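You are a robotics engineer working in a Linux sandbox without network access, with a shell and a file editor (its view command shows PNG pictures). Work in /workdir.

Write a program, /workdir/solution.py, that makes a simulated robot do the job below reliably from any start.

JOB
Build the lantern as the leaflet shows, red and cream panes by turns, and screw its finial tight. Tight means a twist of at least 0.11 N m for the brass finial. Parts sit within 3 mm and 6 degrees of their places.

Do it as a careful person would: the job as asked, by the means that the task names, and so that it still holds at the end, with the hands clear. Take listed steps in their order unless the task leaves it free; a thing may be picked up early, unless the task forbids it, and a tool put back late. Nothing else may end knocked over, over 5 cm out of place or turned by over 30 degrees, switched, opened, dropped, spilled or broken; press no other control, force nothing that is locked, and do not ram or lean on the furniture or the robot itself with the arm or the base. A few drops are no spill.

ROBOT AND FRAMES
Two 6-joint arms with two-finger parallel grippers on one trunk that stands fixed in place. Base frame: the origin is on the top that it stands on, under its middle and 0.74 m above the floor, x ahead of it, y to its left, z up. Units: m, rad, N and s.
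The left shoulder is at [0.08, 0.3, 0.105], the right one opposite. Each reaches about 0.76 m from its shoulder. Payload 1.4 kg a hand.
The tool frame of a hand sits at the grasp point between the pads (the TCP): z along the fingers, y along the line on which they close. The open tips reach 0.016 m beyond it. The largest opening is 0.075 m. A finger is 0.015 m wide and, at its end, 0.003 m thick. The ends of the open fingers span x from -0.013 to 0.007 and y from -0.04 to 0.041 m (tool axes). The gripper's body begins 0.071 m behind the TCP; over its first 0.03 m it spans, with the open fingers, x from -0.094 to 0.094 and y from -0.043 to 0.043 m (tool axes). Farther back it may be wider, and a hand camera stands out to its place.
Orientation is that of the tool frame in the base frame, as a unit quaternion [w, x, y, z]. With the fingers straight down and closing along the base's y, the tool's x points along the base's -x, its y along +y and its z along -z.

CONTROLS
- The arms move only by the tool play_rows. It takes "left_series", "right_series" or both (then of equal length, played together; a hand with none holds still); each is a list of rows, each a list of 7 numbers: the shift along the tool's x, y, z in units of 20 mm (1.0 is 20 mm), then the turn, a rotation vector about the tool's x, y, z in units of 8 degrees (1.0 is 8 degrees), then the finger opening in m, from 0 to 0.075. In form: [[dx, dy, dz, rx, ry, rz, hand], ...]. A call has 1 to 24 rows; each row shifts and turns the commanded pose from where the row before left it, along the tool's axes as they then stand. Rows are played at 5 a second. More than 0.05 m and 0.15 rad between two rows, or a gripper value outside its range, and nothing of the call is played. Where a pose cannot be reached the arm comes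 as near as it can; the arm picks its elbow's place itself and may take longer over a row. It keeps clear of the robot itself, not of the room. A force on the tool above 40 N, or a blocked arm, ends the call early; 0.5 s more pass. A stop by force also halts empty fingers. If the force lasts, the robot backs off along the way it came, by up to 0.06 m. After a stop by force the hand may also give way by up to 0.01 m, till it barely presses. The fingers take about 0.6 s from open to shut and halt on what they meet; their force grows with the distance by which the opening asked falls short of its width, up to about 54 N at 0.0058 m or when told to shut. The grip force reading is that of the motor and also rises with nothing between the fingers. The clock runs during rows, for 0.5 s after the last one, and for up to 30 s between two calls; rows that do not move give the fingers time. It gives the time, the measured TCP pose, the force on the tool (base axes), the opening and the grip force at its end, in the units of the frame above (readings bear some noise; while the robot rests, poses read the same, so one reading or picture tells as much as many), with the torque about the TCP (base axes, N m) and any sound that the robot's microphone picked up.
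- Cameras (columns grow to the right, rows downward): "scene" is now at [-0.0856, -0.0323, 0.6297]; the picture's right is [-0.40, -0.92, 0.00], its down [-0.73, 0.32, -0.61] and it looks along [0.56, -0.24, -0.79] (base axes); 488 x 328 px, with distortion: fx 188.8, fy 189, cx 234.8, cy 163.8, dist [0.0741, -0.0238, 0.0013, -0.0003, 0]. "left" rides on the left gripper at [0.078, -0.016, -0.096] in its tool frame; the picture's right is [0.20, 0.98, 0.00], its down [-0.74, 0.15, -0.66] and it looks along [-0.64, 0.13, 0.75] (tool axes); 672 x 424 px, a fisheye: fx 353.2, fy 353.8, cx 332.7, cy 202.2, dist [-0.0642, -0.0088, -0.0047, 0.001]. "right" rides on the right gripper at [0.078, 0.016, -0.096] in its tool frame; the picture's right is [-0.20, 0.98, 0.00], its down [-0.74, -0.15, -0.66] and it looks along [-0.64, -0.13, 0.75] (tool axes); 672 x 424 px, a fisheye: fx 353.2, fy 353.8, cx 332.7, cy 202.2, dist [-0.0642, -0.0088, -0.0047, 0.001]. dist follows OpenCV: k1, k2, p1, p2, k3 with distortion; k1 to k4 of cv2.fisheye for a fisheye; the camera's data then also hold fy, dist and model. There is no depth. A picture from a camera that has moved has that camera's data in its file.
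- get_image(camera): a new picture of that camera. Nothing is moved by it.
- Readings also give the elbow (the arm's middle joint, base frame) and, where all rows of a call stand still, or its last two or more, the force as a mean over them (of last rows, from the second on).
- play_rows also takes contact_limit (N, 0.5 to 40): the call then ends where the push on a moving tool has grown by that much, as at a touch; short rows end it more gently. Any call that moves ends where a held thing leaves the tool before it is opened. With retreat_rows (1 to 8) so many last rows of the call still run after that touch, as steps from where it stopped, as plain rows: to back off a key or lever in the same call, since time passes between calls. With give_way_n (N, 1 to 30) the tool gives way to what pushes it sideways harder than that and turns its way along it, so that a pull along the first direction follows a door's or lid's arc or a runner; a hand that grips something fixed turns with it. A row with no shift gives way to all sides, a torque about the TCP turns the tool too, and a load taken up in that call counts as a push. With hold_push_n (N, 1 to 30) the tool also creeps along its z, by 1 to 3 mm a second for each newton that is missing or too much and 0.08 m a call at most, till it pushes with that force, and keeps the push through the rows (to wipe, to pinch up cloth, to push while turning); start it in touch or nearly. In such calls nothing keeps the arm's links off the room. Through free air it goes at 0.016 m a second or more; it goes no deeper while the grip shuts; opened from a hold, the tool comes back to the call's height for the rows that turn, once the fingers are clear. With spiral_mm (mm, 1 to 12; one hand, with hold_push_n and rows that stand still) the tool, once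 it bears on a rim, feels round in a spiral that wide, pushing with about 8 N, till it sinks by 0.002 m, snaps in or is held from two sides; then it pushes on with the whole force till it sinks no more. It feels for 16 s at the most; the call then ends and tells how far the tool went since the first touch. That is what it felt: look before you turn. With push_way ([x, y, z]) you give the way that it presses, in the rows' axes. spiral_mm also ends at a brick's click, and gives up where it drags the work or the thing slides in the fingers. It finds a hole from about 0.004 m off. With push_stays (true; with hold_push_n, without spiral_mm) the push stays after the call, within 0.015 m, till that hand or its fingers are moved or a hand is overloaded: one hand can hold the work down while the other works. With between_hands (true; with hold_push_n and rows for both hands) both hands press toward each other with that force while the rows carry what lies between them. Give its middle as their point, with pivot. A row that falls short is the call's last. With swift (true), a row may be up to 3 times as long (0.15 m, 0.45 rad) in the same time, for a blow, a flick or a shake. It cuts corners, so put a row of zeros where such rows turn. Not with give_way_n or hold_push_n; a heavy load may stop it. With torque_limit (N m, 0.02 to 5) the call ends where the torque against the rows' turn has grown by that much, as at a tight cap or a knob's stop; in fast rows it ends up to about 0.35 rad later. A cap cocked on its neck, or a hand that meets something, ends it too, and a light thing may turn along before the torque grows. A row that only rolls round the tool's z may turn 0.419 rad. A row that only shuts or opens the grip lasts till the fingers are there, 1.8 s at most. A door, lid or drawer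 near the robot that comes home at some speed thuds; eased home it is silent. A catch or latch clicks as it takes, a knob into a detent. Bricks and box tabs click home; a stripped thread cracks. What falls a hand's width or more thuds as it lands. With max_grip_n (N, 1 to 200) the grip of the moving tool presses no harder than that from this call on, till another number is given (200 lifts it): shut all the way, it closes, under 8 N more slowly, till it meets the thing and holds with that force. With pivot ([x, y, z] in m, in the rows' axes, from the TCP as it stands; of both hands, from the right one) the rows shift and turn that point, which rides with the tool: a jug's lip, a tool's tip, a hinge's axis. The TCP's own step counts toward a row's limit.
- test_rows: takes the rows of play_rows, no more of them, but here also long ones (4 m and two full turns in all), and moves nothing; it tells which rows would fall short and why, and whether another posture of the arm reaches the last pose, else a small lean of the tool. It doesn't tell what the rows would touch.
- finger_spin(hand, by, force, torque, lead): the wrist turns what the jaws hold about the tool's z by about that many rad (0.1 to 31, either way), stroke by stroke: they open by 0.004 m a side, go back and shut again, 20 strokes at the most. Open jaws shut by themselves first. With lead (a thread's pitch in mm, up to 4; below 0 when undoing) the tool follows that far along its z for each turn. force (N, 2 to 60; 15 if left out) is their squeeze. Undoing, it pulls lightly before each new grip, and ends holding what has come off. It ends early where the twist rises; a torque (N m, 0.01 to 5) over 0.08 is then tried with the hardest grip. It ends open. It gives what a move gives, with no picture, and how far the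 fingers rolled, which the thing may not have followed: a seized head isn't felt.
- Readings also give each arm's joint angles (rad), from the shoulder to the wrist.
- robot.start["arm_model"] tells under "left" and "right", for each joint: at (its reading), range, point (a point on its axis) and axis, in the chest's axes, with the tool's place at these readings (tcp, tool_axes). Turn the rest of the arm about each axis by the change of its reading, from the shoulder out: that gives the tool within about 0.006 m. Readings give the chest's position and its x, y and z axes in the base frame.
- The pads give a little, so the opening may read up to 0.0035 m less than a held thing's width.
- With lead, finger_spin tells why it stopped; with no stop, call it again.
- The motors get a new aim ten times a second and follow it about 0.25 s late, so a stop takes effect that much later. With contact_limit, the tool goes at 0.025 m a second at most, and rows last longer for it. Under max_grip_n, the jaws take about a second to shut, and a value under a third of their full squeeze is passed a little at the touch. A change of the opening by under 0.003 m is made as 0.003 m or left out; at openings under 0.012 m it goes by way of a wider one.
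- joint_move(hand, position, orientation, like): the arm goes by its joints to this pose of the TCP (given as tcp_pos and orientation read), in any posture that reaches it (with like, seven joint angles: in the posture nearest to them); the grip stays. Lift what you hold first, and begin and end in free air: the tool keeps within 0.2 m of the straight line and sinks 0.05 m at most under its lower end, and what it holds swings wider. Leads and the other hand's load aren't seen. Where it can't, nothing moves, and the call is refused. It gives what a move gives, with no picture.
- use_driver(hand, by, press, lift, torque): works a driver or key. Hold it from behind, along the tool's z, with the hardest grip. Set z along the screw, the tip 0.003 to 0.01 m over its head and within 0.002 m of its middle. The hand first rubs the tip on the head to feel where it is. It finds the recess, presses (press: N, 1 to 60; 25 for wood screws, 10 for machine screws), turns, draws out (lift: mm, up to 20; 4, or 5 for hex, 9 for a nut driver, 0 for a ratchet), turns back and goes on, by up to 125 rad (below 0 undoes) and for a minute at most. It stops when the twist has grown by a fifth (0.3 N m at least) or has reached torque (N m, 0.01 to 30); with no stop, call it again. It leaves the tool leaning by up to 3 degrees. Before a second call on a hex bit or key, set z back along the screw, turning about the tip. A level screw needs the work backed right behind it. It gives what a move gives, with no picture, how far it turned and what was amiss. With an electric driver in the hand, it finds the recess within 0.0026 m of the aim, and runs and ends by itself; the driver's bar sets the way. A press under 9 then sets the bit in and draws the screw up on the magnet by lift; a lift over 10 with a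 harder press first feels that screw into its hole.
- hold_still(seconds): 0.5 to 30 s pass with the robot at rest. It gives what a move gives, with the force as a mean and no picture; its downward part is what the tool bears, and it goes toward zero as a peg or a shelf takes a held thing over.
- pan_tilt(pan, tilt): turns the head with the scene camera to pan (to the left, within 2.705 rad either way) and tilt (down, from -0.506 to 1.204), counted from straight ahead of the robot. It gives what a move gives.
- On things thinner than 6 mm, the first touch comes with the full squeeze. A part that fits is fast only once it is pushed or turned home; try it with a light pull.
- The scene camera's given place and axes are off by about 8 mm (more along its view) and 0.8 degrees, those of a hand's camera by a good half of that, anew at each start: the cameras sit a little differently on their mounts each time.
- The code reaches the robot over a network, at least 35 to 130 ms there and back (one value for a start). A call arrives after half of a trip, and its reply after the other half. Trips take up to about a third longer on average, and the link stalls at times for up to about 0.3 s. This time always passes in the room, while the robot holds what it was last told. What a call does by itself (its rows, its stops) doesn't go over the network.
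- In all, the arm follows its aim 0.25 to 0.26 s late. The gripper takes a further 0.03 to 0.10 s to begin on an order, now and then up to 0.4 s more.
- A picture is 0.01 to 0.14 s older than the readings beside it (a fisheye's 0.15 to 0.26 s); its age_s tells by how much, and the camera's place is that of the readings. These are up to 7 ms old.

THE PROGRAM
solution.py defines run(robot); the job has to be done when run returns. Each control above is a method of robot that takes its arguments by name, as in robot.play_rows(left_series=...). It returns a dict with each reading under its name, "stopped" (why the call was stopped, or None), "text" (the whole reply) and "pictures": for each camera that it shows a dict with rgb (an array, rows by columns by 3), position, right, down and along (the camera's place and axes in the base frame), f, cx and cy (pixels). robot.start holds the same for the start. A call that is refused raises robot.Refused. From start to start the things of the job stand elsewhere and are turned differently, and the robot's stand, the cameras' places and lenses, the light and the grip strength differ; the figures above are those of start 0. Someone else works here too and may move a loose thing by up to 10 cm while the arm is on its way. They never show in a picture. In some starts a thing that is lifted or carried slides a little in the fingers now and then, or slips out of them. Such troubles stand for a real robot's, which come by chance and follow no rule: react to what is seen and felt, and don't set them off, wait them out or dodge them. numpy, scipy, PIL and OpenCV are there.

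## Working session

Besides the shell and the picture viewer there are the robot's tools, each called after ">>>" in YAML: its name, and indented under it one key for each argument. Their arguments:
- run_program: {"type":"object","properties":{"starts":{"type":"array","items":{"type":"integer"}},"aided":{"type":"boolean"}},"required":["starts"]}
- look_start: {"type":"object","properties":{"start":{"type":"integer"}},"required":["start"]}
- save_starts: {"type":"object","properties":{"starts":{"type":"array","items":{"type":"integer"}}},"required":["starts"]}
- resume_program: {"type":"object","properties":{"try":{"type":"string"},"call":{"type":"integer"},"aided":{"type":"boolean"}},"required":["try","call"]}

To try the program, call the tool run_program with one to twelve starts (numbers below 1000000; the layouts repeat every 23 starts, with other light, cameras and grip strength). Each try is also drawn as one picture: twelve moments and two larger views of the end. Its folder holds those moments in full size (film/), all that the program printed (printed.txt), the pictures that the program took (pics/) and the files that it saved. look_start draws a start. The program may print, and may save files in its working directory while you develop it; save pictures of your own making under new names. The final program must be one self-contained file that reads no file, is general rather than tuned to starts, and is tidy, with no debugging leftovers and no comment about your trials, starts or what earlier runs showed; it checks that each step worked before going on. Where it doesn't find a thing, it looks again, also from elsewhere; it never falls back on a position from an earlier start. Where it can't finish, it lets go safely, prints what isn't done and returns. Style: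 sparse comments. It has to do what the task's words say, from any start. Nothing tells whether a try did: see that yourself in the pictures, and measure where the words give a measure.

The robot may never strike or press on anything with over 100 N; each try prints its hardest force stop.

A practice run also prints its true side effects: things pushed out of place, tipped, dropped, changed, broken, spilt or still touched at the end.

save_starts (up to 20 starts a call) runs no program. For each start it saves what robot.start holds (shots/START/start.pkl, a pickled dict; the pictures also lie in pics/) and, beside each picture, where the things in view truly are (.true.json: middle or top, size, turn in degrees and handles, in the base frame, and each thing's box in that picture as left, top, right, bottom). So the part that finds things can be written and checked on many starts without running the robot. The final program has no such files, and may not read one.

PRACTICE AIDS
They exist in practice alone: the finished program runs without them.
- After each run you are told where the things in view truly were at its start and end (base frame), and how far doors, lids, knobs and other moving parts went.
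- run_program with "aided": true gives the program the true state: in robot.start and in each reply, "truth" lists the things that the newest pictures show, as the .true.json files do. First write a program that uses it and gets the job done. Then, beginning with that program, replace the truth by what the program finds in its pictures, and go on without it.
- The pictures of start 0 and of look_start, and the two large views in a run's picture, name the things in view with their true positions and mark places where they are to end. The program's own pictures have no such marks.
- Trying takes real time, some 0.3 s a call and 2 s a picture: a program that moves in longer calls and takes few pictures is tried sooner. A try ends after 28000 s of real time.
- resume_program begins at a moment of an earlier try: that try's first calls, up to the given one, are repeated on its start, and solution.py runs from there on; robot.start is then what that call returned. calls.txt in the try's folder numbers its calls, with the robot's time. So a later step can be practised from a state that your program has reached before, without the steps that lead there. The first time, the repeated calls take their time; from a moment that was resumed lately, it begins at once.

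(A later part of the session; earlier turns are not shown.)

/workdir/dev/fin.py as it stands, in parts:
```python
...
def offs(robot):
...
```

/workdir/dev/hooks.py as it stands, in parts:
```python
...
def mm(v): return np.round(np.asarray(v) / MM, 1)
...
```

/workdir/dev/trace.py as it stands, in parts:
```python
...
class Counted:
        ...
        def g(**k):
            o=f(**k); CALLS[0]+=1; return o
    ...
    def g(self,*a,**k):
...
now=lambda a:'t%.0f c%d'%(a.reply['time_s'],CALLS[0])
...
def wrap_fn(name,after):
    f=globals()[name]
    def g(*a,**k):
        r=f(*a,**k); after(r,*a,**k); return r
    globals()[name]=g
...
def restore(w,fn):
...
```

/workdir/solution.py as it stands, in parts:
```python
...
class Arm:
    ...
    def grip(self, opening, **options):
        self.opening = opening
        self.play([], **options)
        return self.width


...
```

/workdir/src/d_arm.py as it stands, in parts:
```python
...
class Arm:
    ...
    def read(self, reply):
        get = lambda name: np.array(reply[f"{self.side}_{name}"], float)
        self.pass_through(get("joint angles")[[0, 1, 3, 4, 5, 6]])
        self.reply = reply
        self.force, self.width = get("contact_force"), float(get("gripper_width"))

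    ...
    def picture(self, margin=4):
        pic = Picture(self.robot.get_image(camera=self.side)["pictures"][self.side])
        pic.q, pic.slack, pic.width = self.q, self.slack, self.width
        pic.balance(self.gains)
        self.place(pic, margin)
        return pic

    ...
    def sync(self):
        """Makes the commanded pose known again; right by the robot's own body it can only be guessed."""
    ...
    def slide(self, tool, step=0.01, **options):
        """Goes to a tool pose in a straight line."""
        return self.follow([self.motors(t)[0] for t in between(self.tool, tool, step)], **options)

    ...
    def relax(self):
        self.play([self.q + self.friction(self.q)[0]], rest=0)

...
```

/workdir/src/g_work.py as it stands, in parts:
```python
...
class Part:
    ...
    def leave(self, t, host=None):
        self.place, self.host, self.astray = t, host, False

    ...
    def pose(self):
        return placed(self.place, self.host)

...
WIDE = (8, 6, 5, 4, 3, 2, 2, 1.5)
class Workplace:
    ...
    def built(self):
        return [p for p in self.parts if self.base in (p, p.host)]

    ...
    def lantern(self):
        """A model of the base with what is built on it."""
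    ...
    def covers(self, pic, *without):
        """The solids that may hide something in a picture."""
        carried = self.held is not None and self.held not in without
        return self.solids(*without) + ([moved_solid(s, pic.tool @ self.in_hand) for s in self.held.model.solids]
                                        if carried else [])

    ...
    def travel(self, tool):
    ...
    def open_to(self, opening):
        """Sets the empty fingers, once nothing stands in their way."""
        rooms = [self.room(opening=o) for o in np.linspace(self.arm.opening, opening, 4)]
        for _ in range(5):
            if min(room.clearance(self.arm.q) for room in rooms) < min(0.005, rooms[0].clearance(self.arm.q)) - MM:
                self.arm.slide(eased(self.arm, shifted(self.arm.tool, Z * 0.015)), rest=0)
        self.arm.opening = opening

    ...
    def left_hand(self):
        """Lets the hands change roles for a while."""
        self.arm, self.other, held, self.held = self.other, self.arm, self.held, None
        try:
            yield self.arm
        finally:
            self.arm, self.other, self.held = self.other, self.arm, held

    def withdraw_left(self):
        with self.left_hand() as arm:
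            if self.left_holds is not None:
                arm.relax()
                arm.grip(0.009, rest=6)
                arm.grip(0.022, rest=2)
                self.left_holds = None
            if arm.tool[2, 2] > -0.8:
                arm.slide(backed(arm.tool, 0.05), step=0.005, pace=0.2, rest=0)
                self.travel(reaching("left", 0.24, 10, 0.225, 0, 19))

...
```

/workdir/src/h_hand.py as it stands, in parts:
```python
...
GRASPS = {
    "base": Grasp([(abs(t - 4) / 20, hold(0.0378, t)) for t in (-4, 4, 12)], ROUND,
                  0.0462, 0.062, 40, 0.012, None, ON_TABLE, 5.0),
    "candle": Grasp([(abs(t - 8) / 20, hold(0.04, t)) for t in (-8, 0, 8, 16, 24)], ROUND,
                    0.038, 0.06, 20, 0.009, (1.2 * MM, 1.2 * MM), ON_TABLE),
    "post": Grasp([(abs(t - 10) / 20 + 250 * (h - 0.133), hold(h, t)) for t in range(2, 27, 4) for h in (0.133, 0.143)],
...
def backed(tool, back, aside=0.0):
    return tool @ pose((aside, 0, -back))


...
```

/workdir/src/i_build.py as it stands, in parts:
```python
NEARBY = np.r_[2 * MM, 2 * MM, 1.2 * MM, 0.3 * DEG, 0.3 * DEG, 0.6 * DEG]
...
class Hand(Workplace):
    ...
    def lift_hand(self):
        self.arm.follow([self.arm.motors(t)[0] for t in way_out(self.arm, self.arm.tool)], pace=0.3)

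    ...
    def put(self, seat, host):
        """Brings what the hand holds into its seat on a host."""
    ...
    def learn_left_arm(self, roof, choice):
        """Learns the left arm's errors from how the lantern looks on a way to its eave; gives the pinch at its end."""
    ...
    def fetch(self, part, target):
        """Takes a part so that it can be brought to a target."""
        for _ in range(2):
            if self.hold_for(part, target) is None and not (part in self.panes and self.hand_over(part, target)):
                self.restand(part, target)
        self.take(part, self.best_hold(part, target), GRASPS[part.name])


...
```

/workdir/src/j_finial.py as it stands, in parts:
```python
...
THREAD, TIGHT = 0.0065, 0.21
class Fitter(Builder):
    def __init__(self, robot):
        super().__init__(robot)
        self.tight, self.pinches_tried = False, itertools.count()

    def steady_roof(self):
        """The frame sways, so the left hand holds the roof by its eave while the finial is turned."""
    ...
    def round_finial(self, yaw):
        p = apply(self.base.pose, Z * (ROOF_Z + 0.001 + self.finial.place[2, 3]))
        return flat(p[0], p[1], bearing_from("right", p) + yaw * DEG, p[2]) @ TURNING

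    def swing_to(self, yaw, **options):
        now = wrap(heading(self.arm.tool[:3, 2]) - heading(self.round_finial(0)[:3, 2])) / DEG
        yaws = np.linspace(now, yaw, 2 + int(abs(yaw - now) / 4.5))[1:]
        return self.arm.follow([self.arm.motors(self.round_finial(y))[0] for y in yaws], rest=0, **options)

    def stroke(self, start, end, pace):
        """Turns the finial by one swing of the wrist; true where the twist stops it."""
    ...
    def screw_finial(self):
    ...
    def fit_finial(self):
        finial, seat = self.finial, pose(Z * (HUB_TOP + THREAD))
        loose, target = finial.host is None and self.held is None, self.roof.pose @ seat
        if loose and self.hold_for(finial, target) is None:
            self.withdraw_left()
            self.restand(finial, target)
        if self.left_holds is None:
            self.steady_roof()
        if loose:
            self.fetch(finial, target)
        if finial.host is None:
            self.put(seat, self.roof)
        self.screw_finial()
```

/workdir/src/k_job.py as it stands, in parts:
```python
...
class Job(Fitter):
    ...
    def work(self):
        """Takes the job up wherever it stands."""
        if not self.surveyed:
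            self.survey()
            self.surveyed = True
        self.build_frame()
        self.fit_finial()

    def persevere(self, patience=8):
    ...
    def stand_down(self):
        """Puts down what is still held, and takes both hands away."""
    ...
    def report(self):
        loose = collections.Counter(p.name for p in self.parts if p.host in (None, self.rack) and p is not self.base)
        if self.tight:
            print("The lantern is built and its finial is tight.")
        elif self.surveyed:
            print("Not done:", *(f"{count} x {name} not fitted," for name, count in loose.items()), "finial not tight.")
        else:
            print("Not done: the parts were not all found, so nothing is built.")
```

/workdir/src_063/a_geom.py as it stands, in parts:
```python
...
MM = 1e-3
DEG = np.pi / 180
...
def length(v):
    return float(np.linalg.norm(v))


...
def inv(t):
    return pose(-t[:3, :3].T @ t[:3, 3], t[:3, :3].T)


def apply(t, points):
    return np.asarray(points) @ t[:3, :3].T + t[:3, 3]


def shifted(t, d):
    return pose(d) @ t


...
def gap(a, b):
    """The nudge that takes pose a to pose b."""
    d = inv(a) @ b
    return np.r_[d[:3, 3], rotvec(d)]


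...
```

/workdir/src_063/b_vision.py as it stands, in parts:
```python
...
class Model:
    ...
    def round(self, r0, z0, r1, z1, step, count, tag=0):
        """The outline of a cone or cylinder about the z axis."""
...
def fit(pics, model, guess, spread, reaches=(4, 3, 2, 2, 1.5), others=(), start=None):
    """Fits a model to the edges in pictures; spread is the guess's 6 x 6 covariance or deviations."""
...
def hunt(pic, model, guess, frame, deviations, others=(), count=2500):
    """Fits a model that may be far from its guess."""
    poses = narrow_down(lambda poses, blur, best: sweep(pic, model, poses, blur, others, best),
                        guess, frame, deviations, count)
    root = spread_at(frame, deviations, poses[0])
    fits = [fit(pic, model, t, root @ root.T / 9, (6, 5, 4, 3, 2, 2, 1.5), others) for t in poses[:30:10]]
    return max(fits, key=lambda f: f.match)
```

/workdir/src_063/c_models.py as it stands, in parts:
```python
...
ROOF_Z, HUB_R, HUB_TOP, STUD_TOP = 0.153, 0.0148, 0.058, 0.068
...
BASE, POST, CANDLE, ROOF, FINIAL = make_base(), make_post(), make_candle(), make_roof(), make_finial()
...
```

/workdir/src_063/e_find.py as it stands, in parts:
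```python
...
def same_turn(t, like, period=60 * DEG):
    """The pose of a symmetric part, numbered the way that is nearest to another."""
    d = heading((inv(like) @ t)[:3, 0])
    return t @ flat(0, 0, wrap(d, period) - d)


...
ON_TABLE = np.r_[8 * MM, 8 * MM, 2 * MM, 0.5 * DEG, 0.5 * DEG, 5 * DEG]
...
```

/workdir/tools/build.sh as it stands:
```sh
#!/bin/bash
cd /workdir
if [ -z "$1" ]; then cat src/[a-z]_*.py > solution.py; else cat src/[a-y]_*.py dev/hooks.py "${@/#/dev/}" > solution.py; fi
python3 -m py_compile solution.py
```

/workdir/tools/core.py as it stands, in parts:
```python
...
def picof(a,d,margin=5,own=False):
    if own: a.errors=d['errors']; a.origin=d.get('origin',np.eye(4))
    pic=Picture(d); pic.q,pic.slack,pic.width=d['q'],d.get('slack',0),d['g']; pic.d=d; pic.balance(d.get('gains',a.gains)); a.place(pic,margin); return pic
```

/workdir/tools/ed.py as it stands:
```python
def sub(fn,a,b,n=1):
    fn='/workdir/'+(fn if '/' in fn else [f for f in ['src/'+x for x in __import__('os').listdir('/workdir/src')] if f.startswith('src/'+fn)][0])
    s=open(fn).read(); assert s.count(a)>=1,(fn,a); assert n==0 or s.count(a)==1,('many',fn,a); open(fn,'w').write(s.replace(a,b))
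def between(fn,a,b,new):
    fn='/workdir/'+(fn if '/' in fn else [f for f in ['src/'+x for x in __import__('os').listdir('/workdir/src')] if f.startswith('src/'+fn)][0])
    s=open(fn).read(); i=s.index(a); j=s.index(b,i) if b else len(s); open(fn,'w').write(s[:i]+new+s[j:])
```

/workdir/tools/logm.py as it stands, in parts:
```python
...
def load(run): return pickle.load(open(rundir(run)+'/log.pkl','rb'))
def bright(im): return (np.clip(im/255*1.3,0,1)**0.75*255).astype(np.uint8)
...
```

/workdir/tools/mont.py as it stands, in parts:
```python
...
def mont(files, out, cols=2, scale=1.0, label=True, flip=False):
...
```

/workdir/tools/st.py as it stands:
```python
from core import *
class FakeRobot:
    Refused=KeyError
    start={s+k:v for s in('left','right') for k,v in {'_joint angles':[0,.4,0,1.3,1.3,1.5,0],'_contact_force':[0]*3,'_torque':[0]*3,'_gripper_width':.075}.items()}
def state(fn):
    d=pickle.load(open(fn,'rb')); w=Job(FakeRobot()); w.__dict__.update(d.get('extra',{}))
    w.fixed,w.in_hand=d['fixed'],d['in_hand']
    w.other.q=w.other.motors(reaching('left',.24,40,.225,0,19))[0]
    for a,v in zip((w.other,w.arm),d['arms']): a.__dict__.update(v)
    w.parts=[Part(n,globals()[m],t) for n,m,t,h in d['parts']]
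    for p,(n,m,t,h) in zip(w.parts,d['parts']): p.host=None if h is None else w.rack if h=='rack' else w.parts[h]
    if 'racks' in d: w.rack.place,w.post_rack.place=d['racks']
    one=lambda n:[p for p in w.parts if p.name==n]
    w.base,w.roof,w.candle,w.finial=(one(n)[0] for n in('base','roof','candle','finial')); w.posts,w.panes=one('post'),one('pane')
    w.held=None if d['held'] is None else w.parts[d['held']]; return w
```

View /workdir/runs/070_start94/film.png

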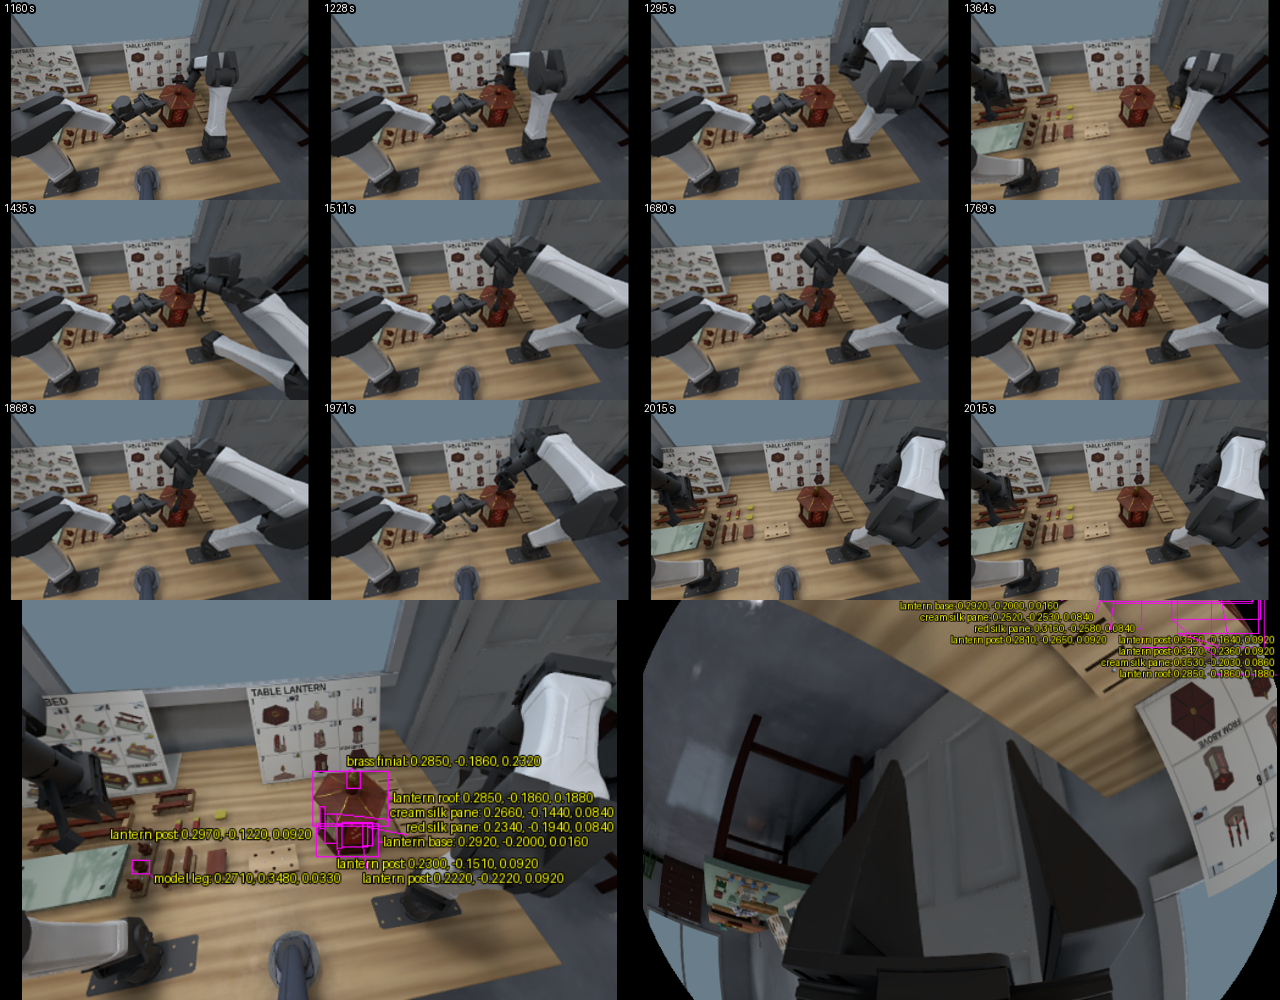

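```bash
cd /workdir/tools; top -b -n1 | head -12; ls -la --time-style=full-iso ../runs/070_start94 ../runs/069_start94 | cut -c24-; python3 - <<'EOF'
from st import *
np.set_printoptions(precision=1,suppress=True,linewidth=200)
R=pickle.load(open('/workdir/runs/070_start94/rec.pkl','rb'))
for i,r in enumerate(R):
    if r['side']=='left' and r['t']>1360 or i>len(R)-18:
        t=r['tool']; print(i,r['name'][:6],r['side'][0],r['t'],t[:3,3]*1e3,'zaxis',(t[:3,2]*100),'y',t[:3,1]*100,'F',r['f'],'g %.1f %.0f'%(r['g']*1e3,r['gf']),'lag',None if r['aim'] is None else (r['aim']-r['q'])/DEG,r['extra'])
EOF
```

```text
top - 01:51:09 up 1 day,  4:47,  0 users,  load average: 0.03, 0.02, 0.00
Tasks: 81 total, 1 running, 80 sleep, 0 d-sleep, 0 stopped, 0 zombie
%Cpu(s):  0.0 us,  2.4 sy,  0.0 ni, 97.6 id,  0.0 wa,  0.0 hi,  0.0 si,  0.0 st 
MiB Mem :   3984.7 total,   3623.0 free,    368.4 used,    234.6 buff/cache     
MiB Swap:      0.0 total,      0.0 free,      0.0 used.   3616.3 avail Mem 

  PID USER      PR  NI    VIRT    RES    SHR S  %CPU  %MEM     TIME+ COMMAND
    1 root      10 -10   68952  15940   9928 S   0.0   0.4   5:57.13 process_a+
    2 root      20   0       0      0      0 S   0.0   0.0   0:00.02 kthreadd
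    3 root      20   0       0      0      0 S   0.0   0.0   0:00.00 pool_work+
    4 root       0 -20       0      0      0 I   0.0   0.0   0:00.00 kworker/R+
    5 root       0 -20       0      0      0 I   0.0   0.0   0:00.00 kworker/R+


nt     4096 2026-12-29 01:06:50.001281110 +0000 .
nt     4096 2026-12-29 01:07:22.937282499 +0000 ..
nt    22281 1970-01-01 00:00:00.000000000 +0000 calls.txt
nt     4096 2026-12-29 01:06:49.921281107 +0000 film
nt  1184833 1970-01-01 00:00:00.000000000 +0000 film.png
nt 76185854 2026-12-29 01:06:08.241279349 +0000 log.pkl
nt    12288 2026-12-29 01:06:08.185271489 +0000 pics
nt      457 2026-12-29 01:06:07.624355938 +0000 printed.txt
nt    78143 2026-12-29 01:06:08.245279349 +0000 rec.pkl
nt   146045 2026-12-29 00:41:44.084029503 +0000 solution.py
nt     6119 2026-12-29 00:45:35.741227364 +0000 state_c796.pkl
nt     6119 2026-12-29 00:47:43.542672788 +0000 state_c820.pkl
nt     6119 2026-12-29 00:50:12.827631715 +0000 state_c844.pkl
nt     6119 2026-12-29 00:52:36.594544555 +0000 state_c869.pkl
nt     6119 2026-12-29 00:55:28.083052033 +0000 state_c895.pkl
nt     6119 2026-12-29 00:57:59.022574223 +0000 state_c919.pkl
nt     6119 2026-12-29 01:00:31.988201673 +0000 state_c943.pkl
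nt     6119 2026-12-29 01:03:09.442982523 +0000 state_c967.pkl
nt     6119 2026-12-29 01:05:42.205628277 +0000 state_c992.pkl
nt     3138 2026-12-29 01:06:08.197279347 +0000 trace.txt



nt     4096 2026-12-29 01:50:23.989391364 +0000 .
nt     4096 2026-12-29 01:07:22.937282499 +0000 ..
nt    26561 1970-01-01 00:00:00.000000000 +0000 calls.txt
nt     4096 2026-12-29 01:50:23.921391361 +0000 film
nt  1310304 1970-01-01 00:00:00.000000000 +0000 film.png
nt 36729642 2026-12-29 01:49:33.357389228 +0000 log.pkl
nt     4096 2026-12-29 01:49:33.329610062 +0000 pics
nt      108 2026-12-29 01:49:32.698275821 +0000 printed.txt
nt   182323 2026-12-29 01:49:33.363931707 +0000 rec.pkl
nt   146188 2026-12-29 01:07:22.941282500 +0000 solution.py
nt     6127 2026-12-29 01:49:03.827845021 +0000 state_c1171.pkl
nt     6119 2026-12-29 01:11:38.827080573 +0000 state_c793.pkl
nt     6126 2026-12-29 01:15:30.336579171 +0000 state_c849.pkl
nt     6126 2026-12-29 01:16:08.261818727 +0000 state_c877.pkl
nt     6127 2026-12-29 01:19:01.253311953 +0000 state_c922.pkl
nt     4837 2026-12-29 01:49:33.337389228 +0000 trace.txt
83 left l 1371.3 [298.2 342.5 228.4] zaxis [ 33.1   5.6 -94.2] y [-17.3  98.5  -0.2] F [-0.3  0.  -0.4] g 74.5 0 lag [-0.   0.5 -0.3  0.7  0.8 -0.5] []
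84 left l 1376.9 [211.7 -20.1 169.6] zaxis [ 41.8 -90.8  -1.8] y [  2.3   3.  -99.9] F [ 1.9 -1.8 -1. ] g 74.5 0 lag [ 0.5 -0.8  1.4 -3.8 -1.1  2.4] []
85 left l 1378.3 [208.4 -19.3 177.1] zaxis [ 41.2 -91.1   1.8] y [   2.4   -0.9 -100. ] F [ 1.5 -1.7  0. ] g 74.5 0 lag [ 0.2 -0.8  0.8 -1.  -0.9  0.8] []
86 left l 1381.9 [220.6 -46.9 168.9] zaxis [ 40.9 -91.2  -0.3] y [   0.9    0.7 -100. ] F [-0.3  2.5  1.5] g 74.5 0 lag [ 0.3  0.5 -1.4 -0.8  0.6 -0.6] []
87 left l 1385.7 [257.7 -84.8 165.5] zaxis [ 40.9 -91.2  -1.9] y [   0.2    2.2 -100. ] F [-1.9  1.8  0. ] g 74.5 0 lag [-0.5  0.9 -1.4  1.3 -0.9  0.9] []
88 left l 1388.1 [257.9 -85.3 167.6] zaxis [ 40.8 -91.3  -2. ] y [  -0.1    2.1 -100. ] F [-0.4 -0.2 -0.4] g 74.5 0 lag [-0.6  1.  -1.4  1.3 -1.   1.1] []
89 left l 1389.5 [263.4 -93.6 170.3] zaxis [ 40.8 -91.3  -0.2] y [   0.9    0.6 -100. ] F [-0.6  2.1  1.2] g 23.8 0 lag [ 0.3  1.  -1.2 -1.3  0.6  0.8] []
90 left l 1390.3 [263.5 -93.8 170.2] zaxis [ 40.8 -91.3   0. ] y [   1.     0.4 -100. ] F [-0.4  1.1 -0.4] g 23.8 0 lag [ 0.  -0.4 -0.4  1.8  0.1 -0.1] []
91 left l 1391.3 [263.6 -93.6 166.4] zaxis [ 40.8 -91.3  -1.7] y [  -0.     1.9 -100. ] F [ 0.4 -1.6 -2.2] g 23.8 0 lag [ 0.1 -1.6 -0.4  1.1  0.   0. ] []
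92 left l 1392.1 [263.2 -93.  171.1] zaxis [ 40.9 -91.3  -0.6] y [   0.6    1.  -100. ] F [ 0.5 -1.1 -1.2] g 23.8 0 lag [ 0.  -1.2 -0.4 -1.6  0.   0.1] []
93 left l 1392.9 [263.3 -93.  175.1] zaxis [ 40.9 -91.3   1.1] y [   1.6   -0.5 -100. ] F [ 0.2  0.  -0.9] g 23.8 0 lag [ 0.1 -0.2 -0.4 -0.9  0.   0. ] []
94 left l 1393.7 [263.3 -93.  174.8] zaxis [ 40.9 -91.3   0.9] y [   1.5   -0.4 -100. ] F [-0.5 -0.2 -0.3] g 23.8 0 lag [ 0.  -0.2 -0.4  1.5  0.  -0.1] []
95 left l 1394.6 [263.3 -93.  171.6] zaxis [ 40.9 -91.3  -0.4] y [   0.7    0.8 -100. ] F [-0.8  0.3 -0.3] g 23.8 0 lag [ 0.  -0.2 -0.4  1.   0.   0. ] []
96 left l 1395.4 [263.3 -93.  171.7] zaxis [ 40.9 -91.3  -0.4] y [   0.8    0.8 -100. ] F [-0.4 -0.1 -0.5] g 23.8 0 lag [ 0.  -0.2 -0.4 -1.5  0.   0.1] []
97 left l 1396.2 [263.3 -93.  172. ] zaxis [ 40.9 -91.3  -0.2] y [   0.9    0.6 -100. ] F [-0.2 -1.1 -0.8] g 23.8 0 lag [ 0.  -0.2 -0.4 -1.6  0.   0. ] []
98 left l 1397.2 [263.5 -93.3 172.8] zaxis [ 40.9 -91.3  -0. ] y [   1.     0.5 -100. ] F [ 0.1 -0.1 -0.8] g 23.8 0 lag [ 0.  -0.2 -0.2 -1.6  0.   0. ] []
99 left l 1399.3 [ 271.2 -111.7  168.5] zaxis [ 41.  -91.2  -0.5] y [   1.1    1.1 -100. ] F [-1.1  1.8  0.5] g 23.8 0 lag [ 0.2  1.  -1.3 -1.3  0.5  1.1] []
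100 left l 1400.2 [ 271.  -111.6  169.3] zaxis [ 40.9 -91.3  -0.4] y [   0.7    0.8 -100. ] F [-0.6  0.   0.3] g 23.8 0 lag [ 0.  -0.1 -0.4  1.5  0.1  0.9] []
101 left l 1401.0 [ 271.  -111.6  167.7] zaxis [ 40.9 -91.2  -1.1] y [   0.3    1.4 -100. ] F [-0.4  0.4 -0.8] g 23.8 0 lag [ 0.  -0.2 -0.4  1.3  0.   0. ] []
102 left l 1402.0 [ 271.  -111.6  167.6] zaxis [ 40.9 -91.2  -1.1] y [   0.4    1.4 -100. ] F [-1.7 -0.2 -0.6] g 23.8 0 lag [ 0.  -0.2 -0.4  1.3  0.   0.1] []
103 left l 1404.3 [ 272.3 -111.7  171.6] zaxis [ 41.  -91.2   0.1] y [   1.1    0.4 -100. ] F [0.  0.5 0.5] g 5.0 55 lag [ 0.  -0.2 -0.2  1.9  0.   0. ] []
375 screw_ r 1981.2 [ 302.2 -195.8  234.3] zaxis [ 24.7  65.8 -71.1] y [-93.9  34.4  -0.8] F [ 0.6 -0.6 -0.7] g 42.5 0 lag [ 0.   0.  -0.3  0.1 -0.2 -0.1] []
376 screw_ r 1982.3 [ 308.4 -197.6  233.8] zaxis [ 15.9  67.1 -72.4] y [-97.3  22.9  -0.1] F [-0.6  1.5 -2.2] g 42.5 0 lag [-0.4  0.5 -1.1  1.6 -1.6 -1.9] []
377 screw_ r 1983.2 [ 304.7 -197.1  234.3] zaxis [ 14.6  67.3 -72.5] y [-97.6  21.6   0.3] F [ 0.1  0.2 -0.7] g 42.5 0 lag [ 0.3 -0.8 -0.1  0.9 -0.   0.9] []
378 screw_ r 1985.8 [ 303.3 -196.8  234.2] zaxis [ 14.2  67.4 -72.5] y [-97.6  21.8   1.1] F [ 0.5  0.  -0.2] g 24.5 25 lag [ 0.2 -0.8 -0.1  0.6  0.   0.5] []
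379 screw_ r 1987.6 [ 302.4 -196.1  234.1] zaxis [ 25.6  64.5 -71.9] y [-93.2  36.3  -0.6] F [-1.5  0.4  1.1] g 23.5 24 lag [ 33.2  -0.9  -0.1  -2.4  75.  103.4] ['stopped in row 7 (right hand): the torque grew by the amount asked; the commanded pose is now the measured one']
380 screw_ r 1988.5 [ 302.4 -195.5  234. ] zaxis [ 25.4  64.7 -71.9] y [-93.3  36.   -0.6] F [-0.8  0.8 -0.1] g 23.5 24 lag None []
381 screw_ r 1989.3 [ 302.4 -195.6  234. ] zaxis [ 25.4  64.7 -71.9] y [-93.3  36.   -0.6] F [0.3 0.2 0.4] g 23.5 24 lag [-0.1 -0.2 -0.3  0.  -0.1  0.1] []
382 screw_ r 1990.7 [ 302.8 -195.6  234.1] zaxis [ 25.6  64.7 -71.8] y [-93.3  36.   -0.8] F [ 0.5 -0.8  0.2] g 42.5 0 lag [-0.1 -0.2 -0.3  0.1 -0.1  0.1] []
383 screw_ r 1993.1 [ 303.9 -195.8  271.6] zaxis [ 26.1  64.7 -71.7] y [-93.2  36.3  -1.2] F [-2.1  0.4 -1.5] g 42.5 0 lag [-0.2  0.6 -0.9  0.8 -0.3 -0.1] []
384 stand_ l 1993.9 [ 270.6 -112.9  172.5] zaxis [ 40.2 -91.6  -0.2] y [   1.1    0.7 -100. ] F [0.4 0.4 0.1] g 4.7 55 lag [-0.1  0.1 -0.1 -0.8  0.5  0.3] []
385 stand_ l 1996.0 [ 270.8 -112.9  174.1] zaxis [ 40.2 -91.5   0.5] y [   1.5    0.1 -100. ] F [ 0.   0.2 -0.5] g 9.5 1 lag [-0.1  0.1 -0.1 -0.3  0.4  0.3] []
386 stand_ l 1997.2 [ 270.6 -112.9  174.1] zaxis [ 40.2 -91.6   0.5] y [   1.5    0.1 -100. ] F [0.4 0.2 0.1] g 21.5 0 lag [-0.1  0.1 -0.1 -0.3  0.5  0.3] []
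387 stand_ l 2000.2 [248.5 -68.1 184.7] zaxis [ 39.2 -91.8   5.1] y [  4.2  -3.8 -99.8] F [ 1.  -2.7 -0.5] g 21.5 0 lag [-0.4 -1.7  0.7  1.  -0.2  0.7] []
388 stand_ l 2005.8 [348.2 321.6 207.3] zaxis [ 50.7   1.5 -86.2] y [-19.9  97.5 -10.1] F [-1.9  0.3 -1.2] g 21.5 0 lag [ -3.6   2.6 -10.   19.4   3.   -7.7] []
389 stand_ l 2007.4 [297.3 341.6 223.2] zaxis [ 33.2   3.  -94.3] y [-16.1  98.7  -2.5] F [-1.4 -1.3 -2.5] g 21.5 0 lag [ 0.9  1.  -2.   1.7  2.5  0.6] []
390 stand_ r 2013.0 [ 256.2 -400.7  232.5] zaxis [ 34.7 -12.8 -92.9] y [42.2 90.6  3.2] F [1.6 0.3 2.1] g 42.5 0 lag [-7.4  1.6  2.7 -1.3  4.1  4. ] []
391 stand_ r 2014.8 [ 238.1 -427.9  219.6] zaxis [ 26.6 -18.5 -94.6] y [58.4 81.2  0.6] F [ 0.9 -0.2  0.6] g 42.5 0 lag [-0.5  0.7  0.6 -0.9  1.   0.8] []
```

```bash
cd /workdir/tools; python3 - <<'EOF'
from st import *
import glob,os
np.set_printoptions(precision=1,suppress=True,linewidth=200)
for f in sorted(glob.glob('/workdir/runs/0[4-7]*/rec.pkl')):
    R=[r for r in pickle.load(open(f,'rb')) if r['side']=='left']; d=os.path.dirname(f)
    out=[]
    for a,b,c in zip(R,R[1:],R[2:]):
        if .008<a['g']<.011 and .02<b['g']<.023: out.append((apply(inv(b['tool']),c['tool'][:3,3])*1e3,'dz %.1f'%((c['tool']-b['tool'])[2,3]*1e3)))
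    S=sorted(glob.glob(d+'/state_c*.pkl'),key=os.path.getmtime)
    if out: print(d[-12:],out,'last phase %.0f min'%((os.path.getmtime(S[-1])-os.path.getmtime(S[-2]))/60) if len(S)>1 else '',[s.split('_c')[-1][:-4] for s in S[-2:]])
EOF
grep -n "def hunt" -A16 ../src/*.py | cut -d- -f3- | head -30
```

```text
/040_start14 [(array([  1.9,  -3.6, -50.9]), 'dz 3.6')] last phase 32 min ['906', '1149']
/040_start24 [(array([  2.6,  -0.7, -51.9]), 'dz 0.4')] last phase 32 min ['934', '1140']
/040_start27 [(array([  2.5,  -2. , -50. ]), 'dz 1.8')] last phase 34 min ['779', '1018']
s/040_start3 [(array([  2.1,  -2.6, -50. ]), 'dz 2.3')] last phase 32 min ['659', '890']
s/041_start2 [(array([  1.8,   0.2, -49.5]), 'dz -0.7')] last phase 28 min ['1351', '1594']
/047_start38 [(array([  0.8,   0.1, -49.8]), 'dz -0.1')] last phase 31 min ['894', '1160']
/049_start46 [(array([  1.6,  -2.3, -50.3]), 'dz 2.4')] last phase 25 min ['904', '1149']
/051_start17 [(array([ -0.5,  -5.4, -50. ]), 'dz -5.3')] last phase 26 min ['852', '1075']
/054_start55 [(array([  1.9,   5.5, -49.8]), 'dz -5.6')] last phase 24 min ['843', '1066']
/059_start48 [(array([ -0.9,  -1.2, -50.1]), 'dz 32.9')] last phase 2 min ['369', '406']
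/069_start94 [(array([  1.2,  -6.3, -48.4]), 'dz 5.2')] last phase 3 min ['967', '992']
/070_start94 [(array([  0.1,  -5. , -49.1]), 'dz 3.9'), (array([  2.1, -10.8, -49.9]), 'dz 10.5')] last phase 30 min ['922', '1171']
../src/b_vision.py:376:def hunt(pic, model, guess, frame, deviations, others=(), count=2500):
    """Fits a model that may be far from its guess."""
    poses = narrow_down(lambda poses, blur, best: sweep(pic, model, poses, blur, others, best),
                        guess, frame, deviations, count)
    root = spread_at(frame, deviations, poses[0])
    fits = [fit(pic, model, t, root @ root.T / 9, (6, 5, 4, 3, 2, 2, 1.5), others) for t in poses[:30:10]]
    return max(fits, key=lambda f: f.match)
```

```bash
cd /workdir/runs; for d in 055_* 060_* 063_*; do echo $d $(date -r $d/solution.py +%H:%M) $(date -r $d/printed.txt +%H:%M) $(date -r $d +%H:%M) $(tail -1 $d/calls.txt); done
cd /workdir/tools; python3 - <<'EOF'
from ed import *
sub('g_','''                arm.grip(0.022, rest=2)
''','''                arm.grip(0.022 if self.left_holds in self.panes else 0.06, rest=4)
''')
EOF
sed -n '/def withdraw_left/,/travel(reaching/p' /workdir/src/g_work.py
```

```text
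055_start64 17:29 18:14 18:15 927 1579.0 s play_rows
055_start65 17:29 18:21 18:22 1072 1763.0 s play_rows
055_start66 17:29 18:07 18:08 1306 1928.4 s play_rows
055_start68 17:29 18:14 18:15 1028 1745.4 s play_rows
055_start79 17:29 18:17 18:18 1057 1782.7 s play_rows
060_start104 21:01 22:08 22:09 1127 1791.4 s play_rows
060_start71 21:01 22:01 22:02 1071 1855.2 s play_rows
060_start82 21:01 22:02 22:03 992 1729.7 s play_rows
060_start89 21:01 21:29 21:30 710 1209.3 s play_rows
063_start112 22:48 23:46 23:47 1064 1807.9 s play_rows
063_start51 22:48 23:41 23:41 987 1654.1 s play_rows
063_start94 22:48 23:30 23:31 919 1525.8 s play_rows
063_start96 22:48 23:54 23:55 1194 1962.8 s play_rows
    def withdraw_left(self):
        with self.left_hand() as arm:
            if self.left_holds is not None:
                arm.relax()
                arm.grip(0.009, rest=6)
                arm.grip(0.022 if self.left_holds in self.panes else 0.06, rest=4)
                self.left_holds = None
            if arm.tool[2, 2] > -0.8:
                arm.slide(backed(arm.tool, 0.05), step=0.005, pace=0.2, rest=0)
                self.travel(reaching("left", 0.24, 10, 0.225, 0, 19))
```

```bash
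cd /workdir/tools; python3 - <<'EOF'
from ed import *
sub('j_','''        self.tight, self.pinches_tried = False, itertools.count()''','''        self.tight, self.upright, self.pinches_tried = False, False, itertools.count()''')
sub('j_','''        self.screw_finial()
''','''        self.screw_finial()

    def right_frame(self):
        """A frame that has been pulled far over stays so once it is let go; it is led back by the finial."""
        arm, middle = self.arm, self.round_finial(30)
        self.withdraw_left()
        for _ in range(3):
            self.travel(shifted(middle, Z * 0.036))
            pic = arm.picture()
            f = hunt(pic, ROOF, self.roof.pose, self.roof.pose, ON_TABLE, self.covers(pic, *self.built()))
            off = (f.pose - self.base.pose)[:3, 3] * [1, 1, 0]
            self.upright = f.match > 0.35 and length(off) < 0.009
            if self.upright or f.match < 0.45:
                return
            arm.sync()
            arm.grip(0.06)
            arm.slide(shifted(middle, off), step=0.004, pace=0.2)
            arm.grip(0, max_grip_n=15, rest=8)
            arm.slide(middle, step=0.002, pace=0.1)
            arm.relax()
            arm.grip(0.06, rest=6)
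            self.lift_hand()
''')
sub('k_','''        self.fit_finial()
''','''        if not self.tight:
            self.fit_finial()
        self.right_frame()
''')
sub('k_','''        if self.tight:
            print("The lantern is built and its finial is tight.")
''','''        if self.upright:
            print("The lantern is built and its finial is tight.")
        elif self.tight:
            print("Not done: the finial is tight, but the frame isn't seen to stand upright.")
''')
EOF
cd /workdir; cat > dev/p28.py <<'EOF'
def probe(robot):
    robot=Counted(robot); w=Job(robot); restore(w,'/workdir/dev/s94_c747.pkl'); arm=w.arm
    w.left_holds=w.roof; w.grasp=grasp=GRASPS['finial']; part=w.finial
    wrap_fn('hunt',lambda f,pic,model,*a,**k:model is ROOF and print(' hunt %.2f/%d'%(f.match,f.seen),mm((f.pose-w.base.pose)[:3,3]),now(arm)))
    try:
        arm.sync(); w.lift_hand(); seat=pose(Z*(HUB_TOP+THREAD))
        w.fetch(part,w.roof.pose@seat); w.put(seat,w.roof); w.open_to(.042); w.travel(w.round_finial(30)); arm.sync()
        w.stroke(54,-42,1); w.swing_to(30); w.lift_hand(); print('on',offs(robot))
        with w.left_hand() as left:
            left.sync(); left.slide(backed(left.tool,.017),step=.003,pace=.1)
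        w.withdraw_left(); print('pulled',offs(robot))
        w.right_frame(); print('righted',w.upright,offs(robot))
        w.steady_roof(); w.open_to(.042); print('pinched',offs(robot))
        w.right_frame(); print('again',w.upright,offs(robot)); w.stand_down()
    except Exception as e:
        print('ERROR',repr(e)); print(traceback.format_exc())
EOF
tools/build.sh trace.py fin.py p28.py
```

```text
(no output)
```

>>> resume_program:
  try: "063_start94"
  call: 747
  aided: true

```text
start 94: the program ran to its end; ended at 1291 s after 77 calls; force stops 0; side effects: none; picture: runs/071_start94/film.png
truly, at the start (base frame, m): lantern base middle [0.409, -0.203, 0.016], turned 83.0 degrees; electric candle middle [0.261, -0.203, 0.033], turned -155.0 degrees; lantern post middle [0.207, 0.069, 0.075], turned -90.0 degrees; red silk pane middle [0.227, -0.382, 0.069], turned -90.0 degrees; lantern post middle [0.207, 0.023, 0.075], turned -90.0 degrees; cream silk pane middle [0.362, -0.382, 0.069], turned -90.0 degrees; lantern post middle [0.207, -0.023, 0.075], turned -90.0 degrees; red silk pane middle [0.272, -0.382, 0.069], turned -90.0 degrees; lantern post middle [0.253, 0.069, 0.075], turned -90.0 degrees; cream silk pane middle [0.407, -0.382, 0.069], turned -90.0 degrees; lantern post middle [0.253, 0.023, 0.075], turned -90.0 degrees; red silk pane middle [0.317, -0.382, 0.069], turned -90.0 degrees; lantern post middle [0.253, -0.023, 0.075], turned -90.0 degrees; cream silk pane middle [0.452, -0.382, 0.069], turned -90.0 degrees; lantern roof middle [0.399, 0.027, 0.034], turned -99.0 degrees; model leg middle [0.367, 0.348, 0.033], turned -90.0 degrees
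truly, at the end (base frame, m): lantern base middle [0.292, -0.2, 0.016], turned 84.0 degrees; electric candle middle [0.292, -0.2, 0.051], turned -176.0 degrees; lantern post middle [0.234, -0.157, 0.092], turned -142.0 degrees; red silk pane middle [0.231, -0.193, 0.084], turned 84.0 degrees; lantern post middle [0.3, -0.128, 0.092], turned -112.0 degrees; cream silk pane middle [0.253, -0.253, 0.084], turned -36.0 degrees; lantern post middle [0.358, -0.171, 0.092], turned -126.0 degrees; red silk pane middle [0.317, -0.258, 0.084], turned 24.0 degrees; lantern post middle [0.227, -0.229, 0.092], turned -127.0 degrees; cream silk pane middle [0.267, -0.144, 0.084], turned 24.0 degrees; lantern post middle [0.285, -0.271, 0.092], turned -141.0 degrees; red silk pane middle [0.327, -0.152, 0.084], turned -36.0 degrees; lantern post middle [0.35, -0.242, 0.092], turned -142.0 degrees; cream silk pane middle [0.354, -0.207, 0.084], turned 84.0 degrees; lantern roof middle [0.293, -0.199, 0.187], turned -96.0 degrees; brass finial middle [0.293, -0.199, 0.237], turned 135.0 degrees
on base [0.292, -0.2] 84.0 | po1 [-1  0  0] 0 | pa1 [-1  0  0] 0 | po0 [ 0 -2  0] 0 | pa2 [ 0 -1  0] 0 | pa3 [ 1 -1  0] 0 | po2 [-1  0  0] 0 | pa0 [-1  0  0] 0 | po3 [0 1 0] 0 | po4 [0 1 0] 0 | pa4 [ 0 -1  0] 0 | roof [ -1.  -2. 188.] yaw -0 tilt 1
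pulled base [0.292, -0.2] 84.0 | po1 [ 0 -1  0] 0 | pa1 [-1 -1  0] 0 | po0 [0 0 0] 0 | pa2 [3 0 0] 3 | pa3 [ 1 -1  0] 0 | po2 [-1  0  0] 0 | pa0 [-1  0  0] 0 | po3 [-1  0  0] 0 | po4 [0 0 0] 0 | pa4 [0 0 0] 0 | roof [  1.  -1. 187.] yaw -0 tilt 0
 hunt 0.84/111 [ -1.7   1.5 152.8] t1268 c812
righted True base [0.292, -0.2] 84.0 | po1 [ 0 -1  0] 0 | pa1 [-1 -1  0] 0 | po0 [0 0 0] 0 | pa2 [3 0 0] 3 | pa3 [ 1 -1  0] 0 | po2 [-1  0  0] 0 | pa0 [-1  0  0] 0 | po3 [-1  0  0] 0 | po4 [0 0 0] 0 | pa4 [0 0 0] 0 | roof [  1.  -1. 187.] yaw -0 tilt 0
ERROR Lost('the base is not where it was')
Traceback (most recent call last):
  File "solution.py", line 3076, in probe
    w.steady_roof(); w.open_to(.042); print('pinched',offs(robot))
    ~~~~~~~~~~~~~^^
  File "solution.py", line 2955, in g
    try: r=f(self,*a,**k)
           ~^^^^^^^^^^^^^
  File "solution.py", line 2692, in steady_roof
    pinch = self.learn_left_arm(self.roof.pose, next(self.pinches_tried))
  File "solution.py", line 2955, in g
    try: r=f(self,*a,**k)
           ~^^^^^^^^^^^^^
  File "solution.py", line 2466, in learn_left_arm
    raise Lost(self.base)
<run_path>.Lost: the base is not where it was
```

```bash
cd /workdir/tools; tail -5 ../runs/071_start94/trace.txt | cut -c1-200; python3 - <<'EOF'
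from st import *
np.set_printoptions(precision=1,suppress=True,linewidth=200)
R=pickle.load(open('/workdir/runs/071_start94/rec.pkl','rb'))
for i,r in enumerate(R):
    if r['side']=='left':
        t=r['tool']; print(i,r['name'][:6],r['side'][0],r['t'],t[:3,3]*1e3,'F',r['f'],'g %.1f %.0f'%(r['g']*1e3,r['gf']),r['extra'])
L=pickle.load(open('/workdir/runs/071_start94/log.pkl','rb'))
ims=[]
for d in L[-5:]:
    print(d['cam'],[(f['model'],round(f['match'],2),f['seen']) for f in d['fits']])
    if d['cam']=='scene': continue
    im=np.ascontiguousarray(bright(d['rgb'][...,::-1])); ims.append(im)
mont(ims,'/tmp/v1.png',2,1)
EOF
```

```text
  roof 5 [ 2.6 -3.5  1.8  0.4 -0.7  1.7] 0.68/56
  DONE  true-est [-10.9  -9.7  -0.8] tilt 1/0.8
* steady_roof t1268 c813
 LEARN t1268 c813
  learnt the base is not where it was [ 0.   0.9  0.6 -0.8  1.2 -0.2] [ 9.6 12.   0.   0.   0.  -0.2] t1291 c824
1  l 1160.5 [ 256.1 -125.2  175.3] F [-0.1  0.4  0.1] g 4.7 55 ['taken']
49 put fi l 1248.4 [ 255.8 -125.3  174.5] F [-0.3 -0.1 -0.3] g 4.7 55 []
50 put fi l 1251.4 [ 248.7 -110.9  174.6] F [ 0.7 -2.4 -0.8] g 4.7 55 []
51 put fi l 1252.3 [ 248.9 -111.3  174.7] F [ 0.4  0.5 -0.2] g 4.7 55 []
52 put fi l 1254.3 [ 249.  -111.2  174.7] F [-0.5  0.5  0.3] g 9.5 0 []
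53 put fi l 1256.1 [ 249.  -111.2  174.7] F [-0.4  0.5 -0.6] g 60.5 0 []
54 put fi l 1259.2 [229.9 -66.2 178.3] F [ 0.3 -2.6 -1.1] g 60.5 0 []
55 put fi l 1264.7 [296.6 340.8 225.8] F [-1.1 -0.1 -2.2] g 60.5 0 []
56 put fi l 1265.7 [296.1 340.9 225.5] F [-1.5 -0.7 -2.1] g 60.5 0 []
60 left l 1276.9 [296.5 341.5 225.2] F [-2.3 -0.3 -2.2] g 75.0 0 []
61 left l 1282.8 [205.8 -19.6 177.9] F [ 0.9 -0.9  0.8] g 75.0 0 []
62 left l 1284.0 [205.1 -19.8 180.9] F [ 1.1 -0.9  1. ] g 75.0 0 []
63 left l 1287.6 [218.8 -48.7 168.3] F [-1.   1.9  0.3] g 75.0 0 []
64 left l 1291.3 [259.1 -84.3 171.1] F [-1.8  1.6  0.6] g 75.0 0 []
scene []
left []
left [('?', 0.42, 467), ('?', 0.42, 467), ('?', 0.42, 467)]
left [('?', 0.4, 451), ('?', 0.41, 450), ('?', 0.42, 450)]
left [('?', 0.35, 424), ('?', 0.34, 420), ('?', 0.35, 424)]
```

View /tmp/v1.png

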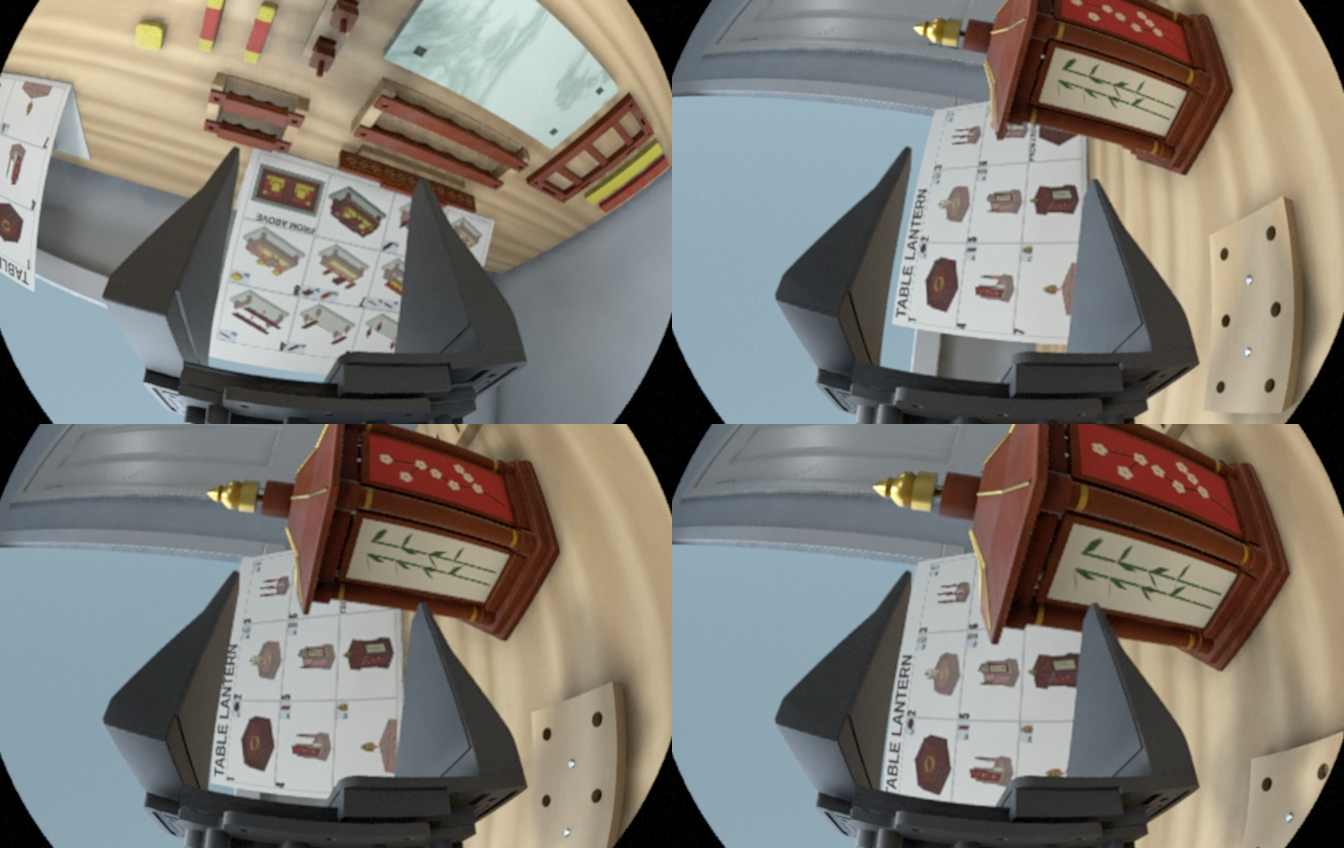

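```bash
cd /workdir/tools; python3 - <<'EOF'
from st import *
import glob
np.set_printoptions(precision=1,suppress=True,linewidth=200)
def test(run,stf):
    w=state(stf); L=pickle.load(open(run+'/log.pkl','rb')); arm=w.other
    D=[d for d in L if d['cam']=='left' and d['name']=='left' and d['fits']]
    meas=w.roof.place; out=[]
    for place in (meas,same_turn(pose(Z*ROOF_Z),meas)):
        w.roof.leave(place,w.base); ms=[]
        for d in D[-6:]:
            arm.errors,arm.origin,arm.gains=d['errors'],d['origin'],d['gains']; pic=picof(arm,d,10); g=max(d['fits'],key=lambda f:f['match'])
            ms.append(round(fit(pic,w.lantern(),g['pose'],NEARBY,WIDE).match,2))
        out.append(ms)
    print(run[-12:],(gap(same_turn(pose(Z*ROOF_Z),meas),meas)/np.r_[[MM]*3,[DEG]*3]),'logged',[round(max(f['match'] for f in d['fits']),2) for d in D[-6:]],out,flush=True)
test('/workdir/runs/071_start94','/workdir/runs/071_start94/state_c813.pkl')
import re,os
for run in ('049_start46','051_start17','054_start55','047_start38'):
    run='/workdir/runs/'+run; c=re.findall(r'\* steady_roof t\d+ c(\d+)',open(run+'/trace.txt').read())
    try: test(run,run+'/state_c%s.pkl'%c[-1])
    except Exception as e: print(run,repr(e))
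EOF
```

```text
/071_start94 [ 2.6 -3.5  1.8  0.4 -0.7  1.7] logged [0.42, 0.42, 0.35] [[0.42, 0.42, 0.37], [0.5, 0.53, 0.52]]
/049_start46 [ 0.  0. -0. -0. -0. -0.] logged [] [[], []]
/051_start17 [ 0.  0. -0. -0. -0. -0.] logged [] [[], []]
/054_start55 [ 0.  0. -0. -0. -0. -0.] logged [] [[], []]
/047_start38 [ 0.   0.  -0.1 -0.  -0.  -0. ] logged [] [[], []]
```

```bash
cd /workdir/tools; grep -n "def same_turn" -A5 ../src/*.py | cut -d- -f3-; python3 - <<'EOF'
from ed import *
sub('j_','''        pinch = self.learn_left_arm(self.roof.pose,''','''        self.roof.leave(same_turn(pose(Z * ROOF_Z), self.roof.place), self.base)
        pinch = self.learn_left_arm(self.roof.pose,''')
sub('dev/p28.py','backed(left.tool,.017)','backed(left.tool,.025)')
EOF
cd /workdir; tools/build.sh trace.py fin.py p28.py
```

```text
../src/e_find.py:31:def same_turn(t, like, period=60 * DEG):
    """The pose of a symmetric part, numbered the way that is nearest to another."""
    d = heading((inv(like) @ t)[:3, 0])
    return t @ flat(0, 0, wrap(d, period) - d)
```

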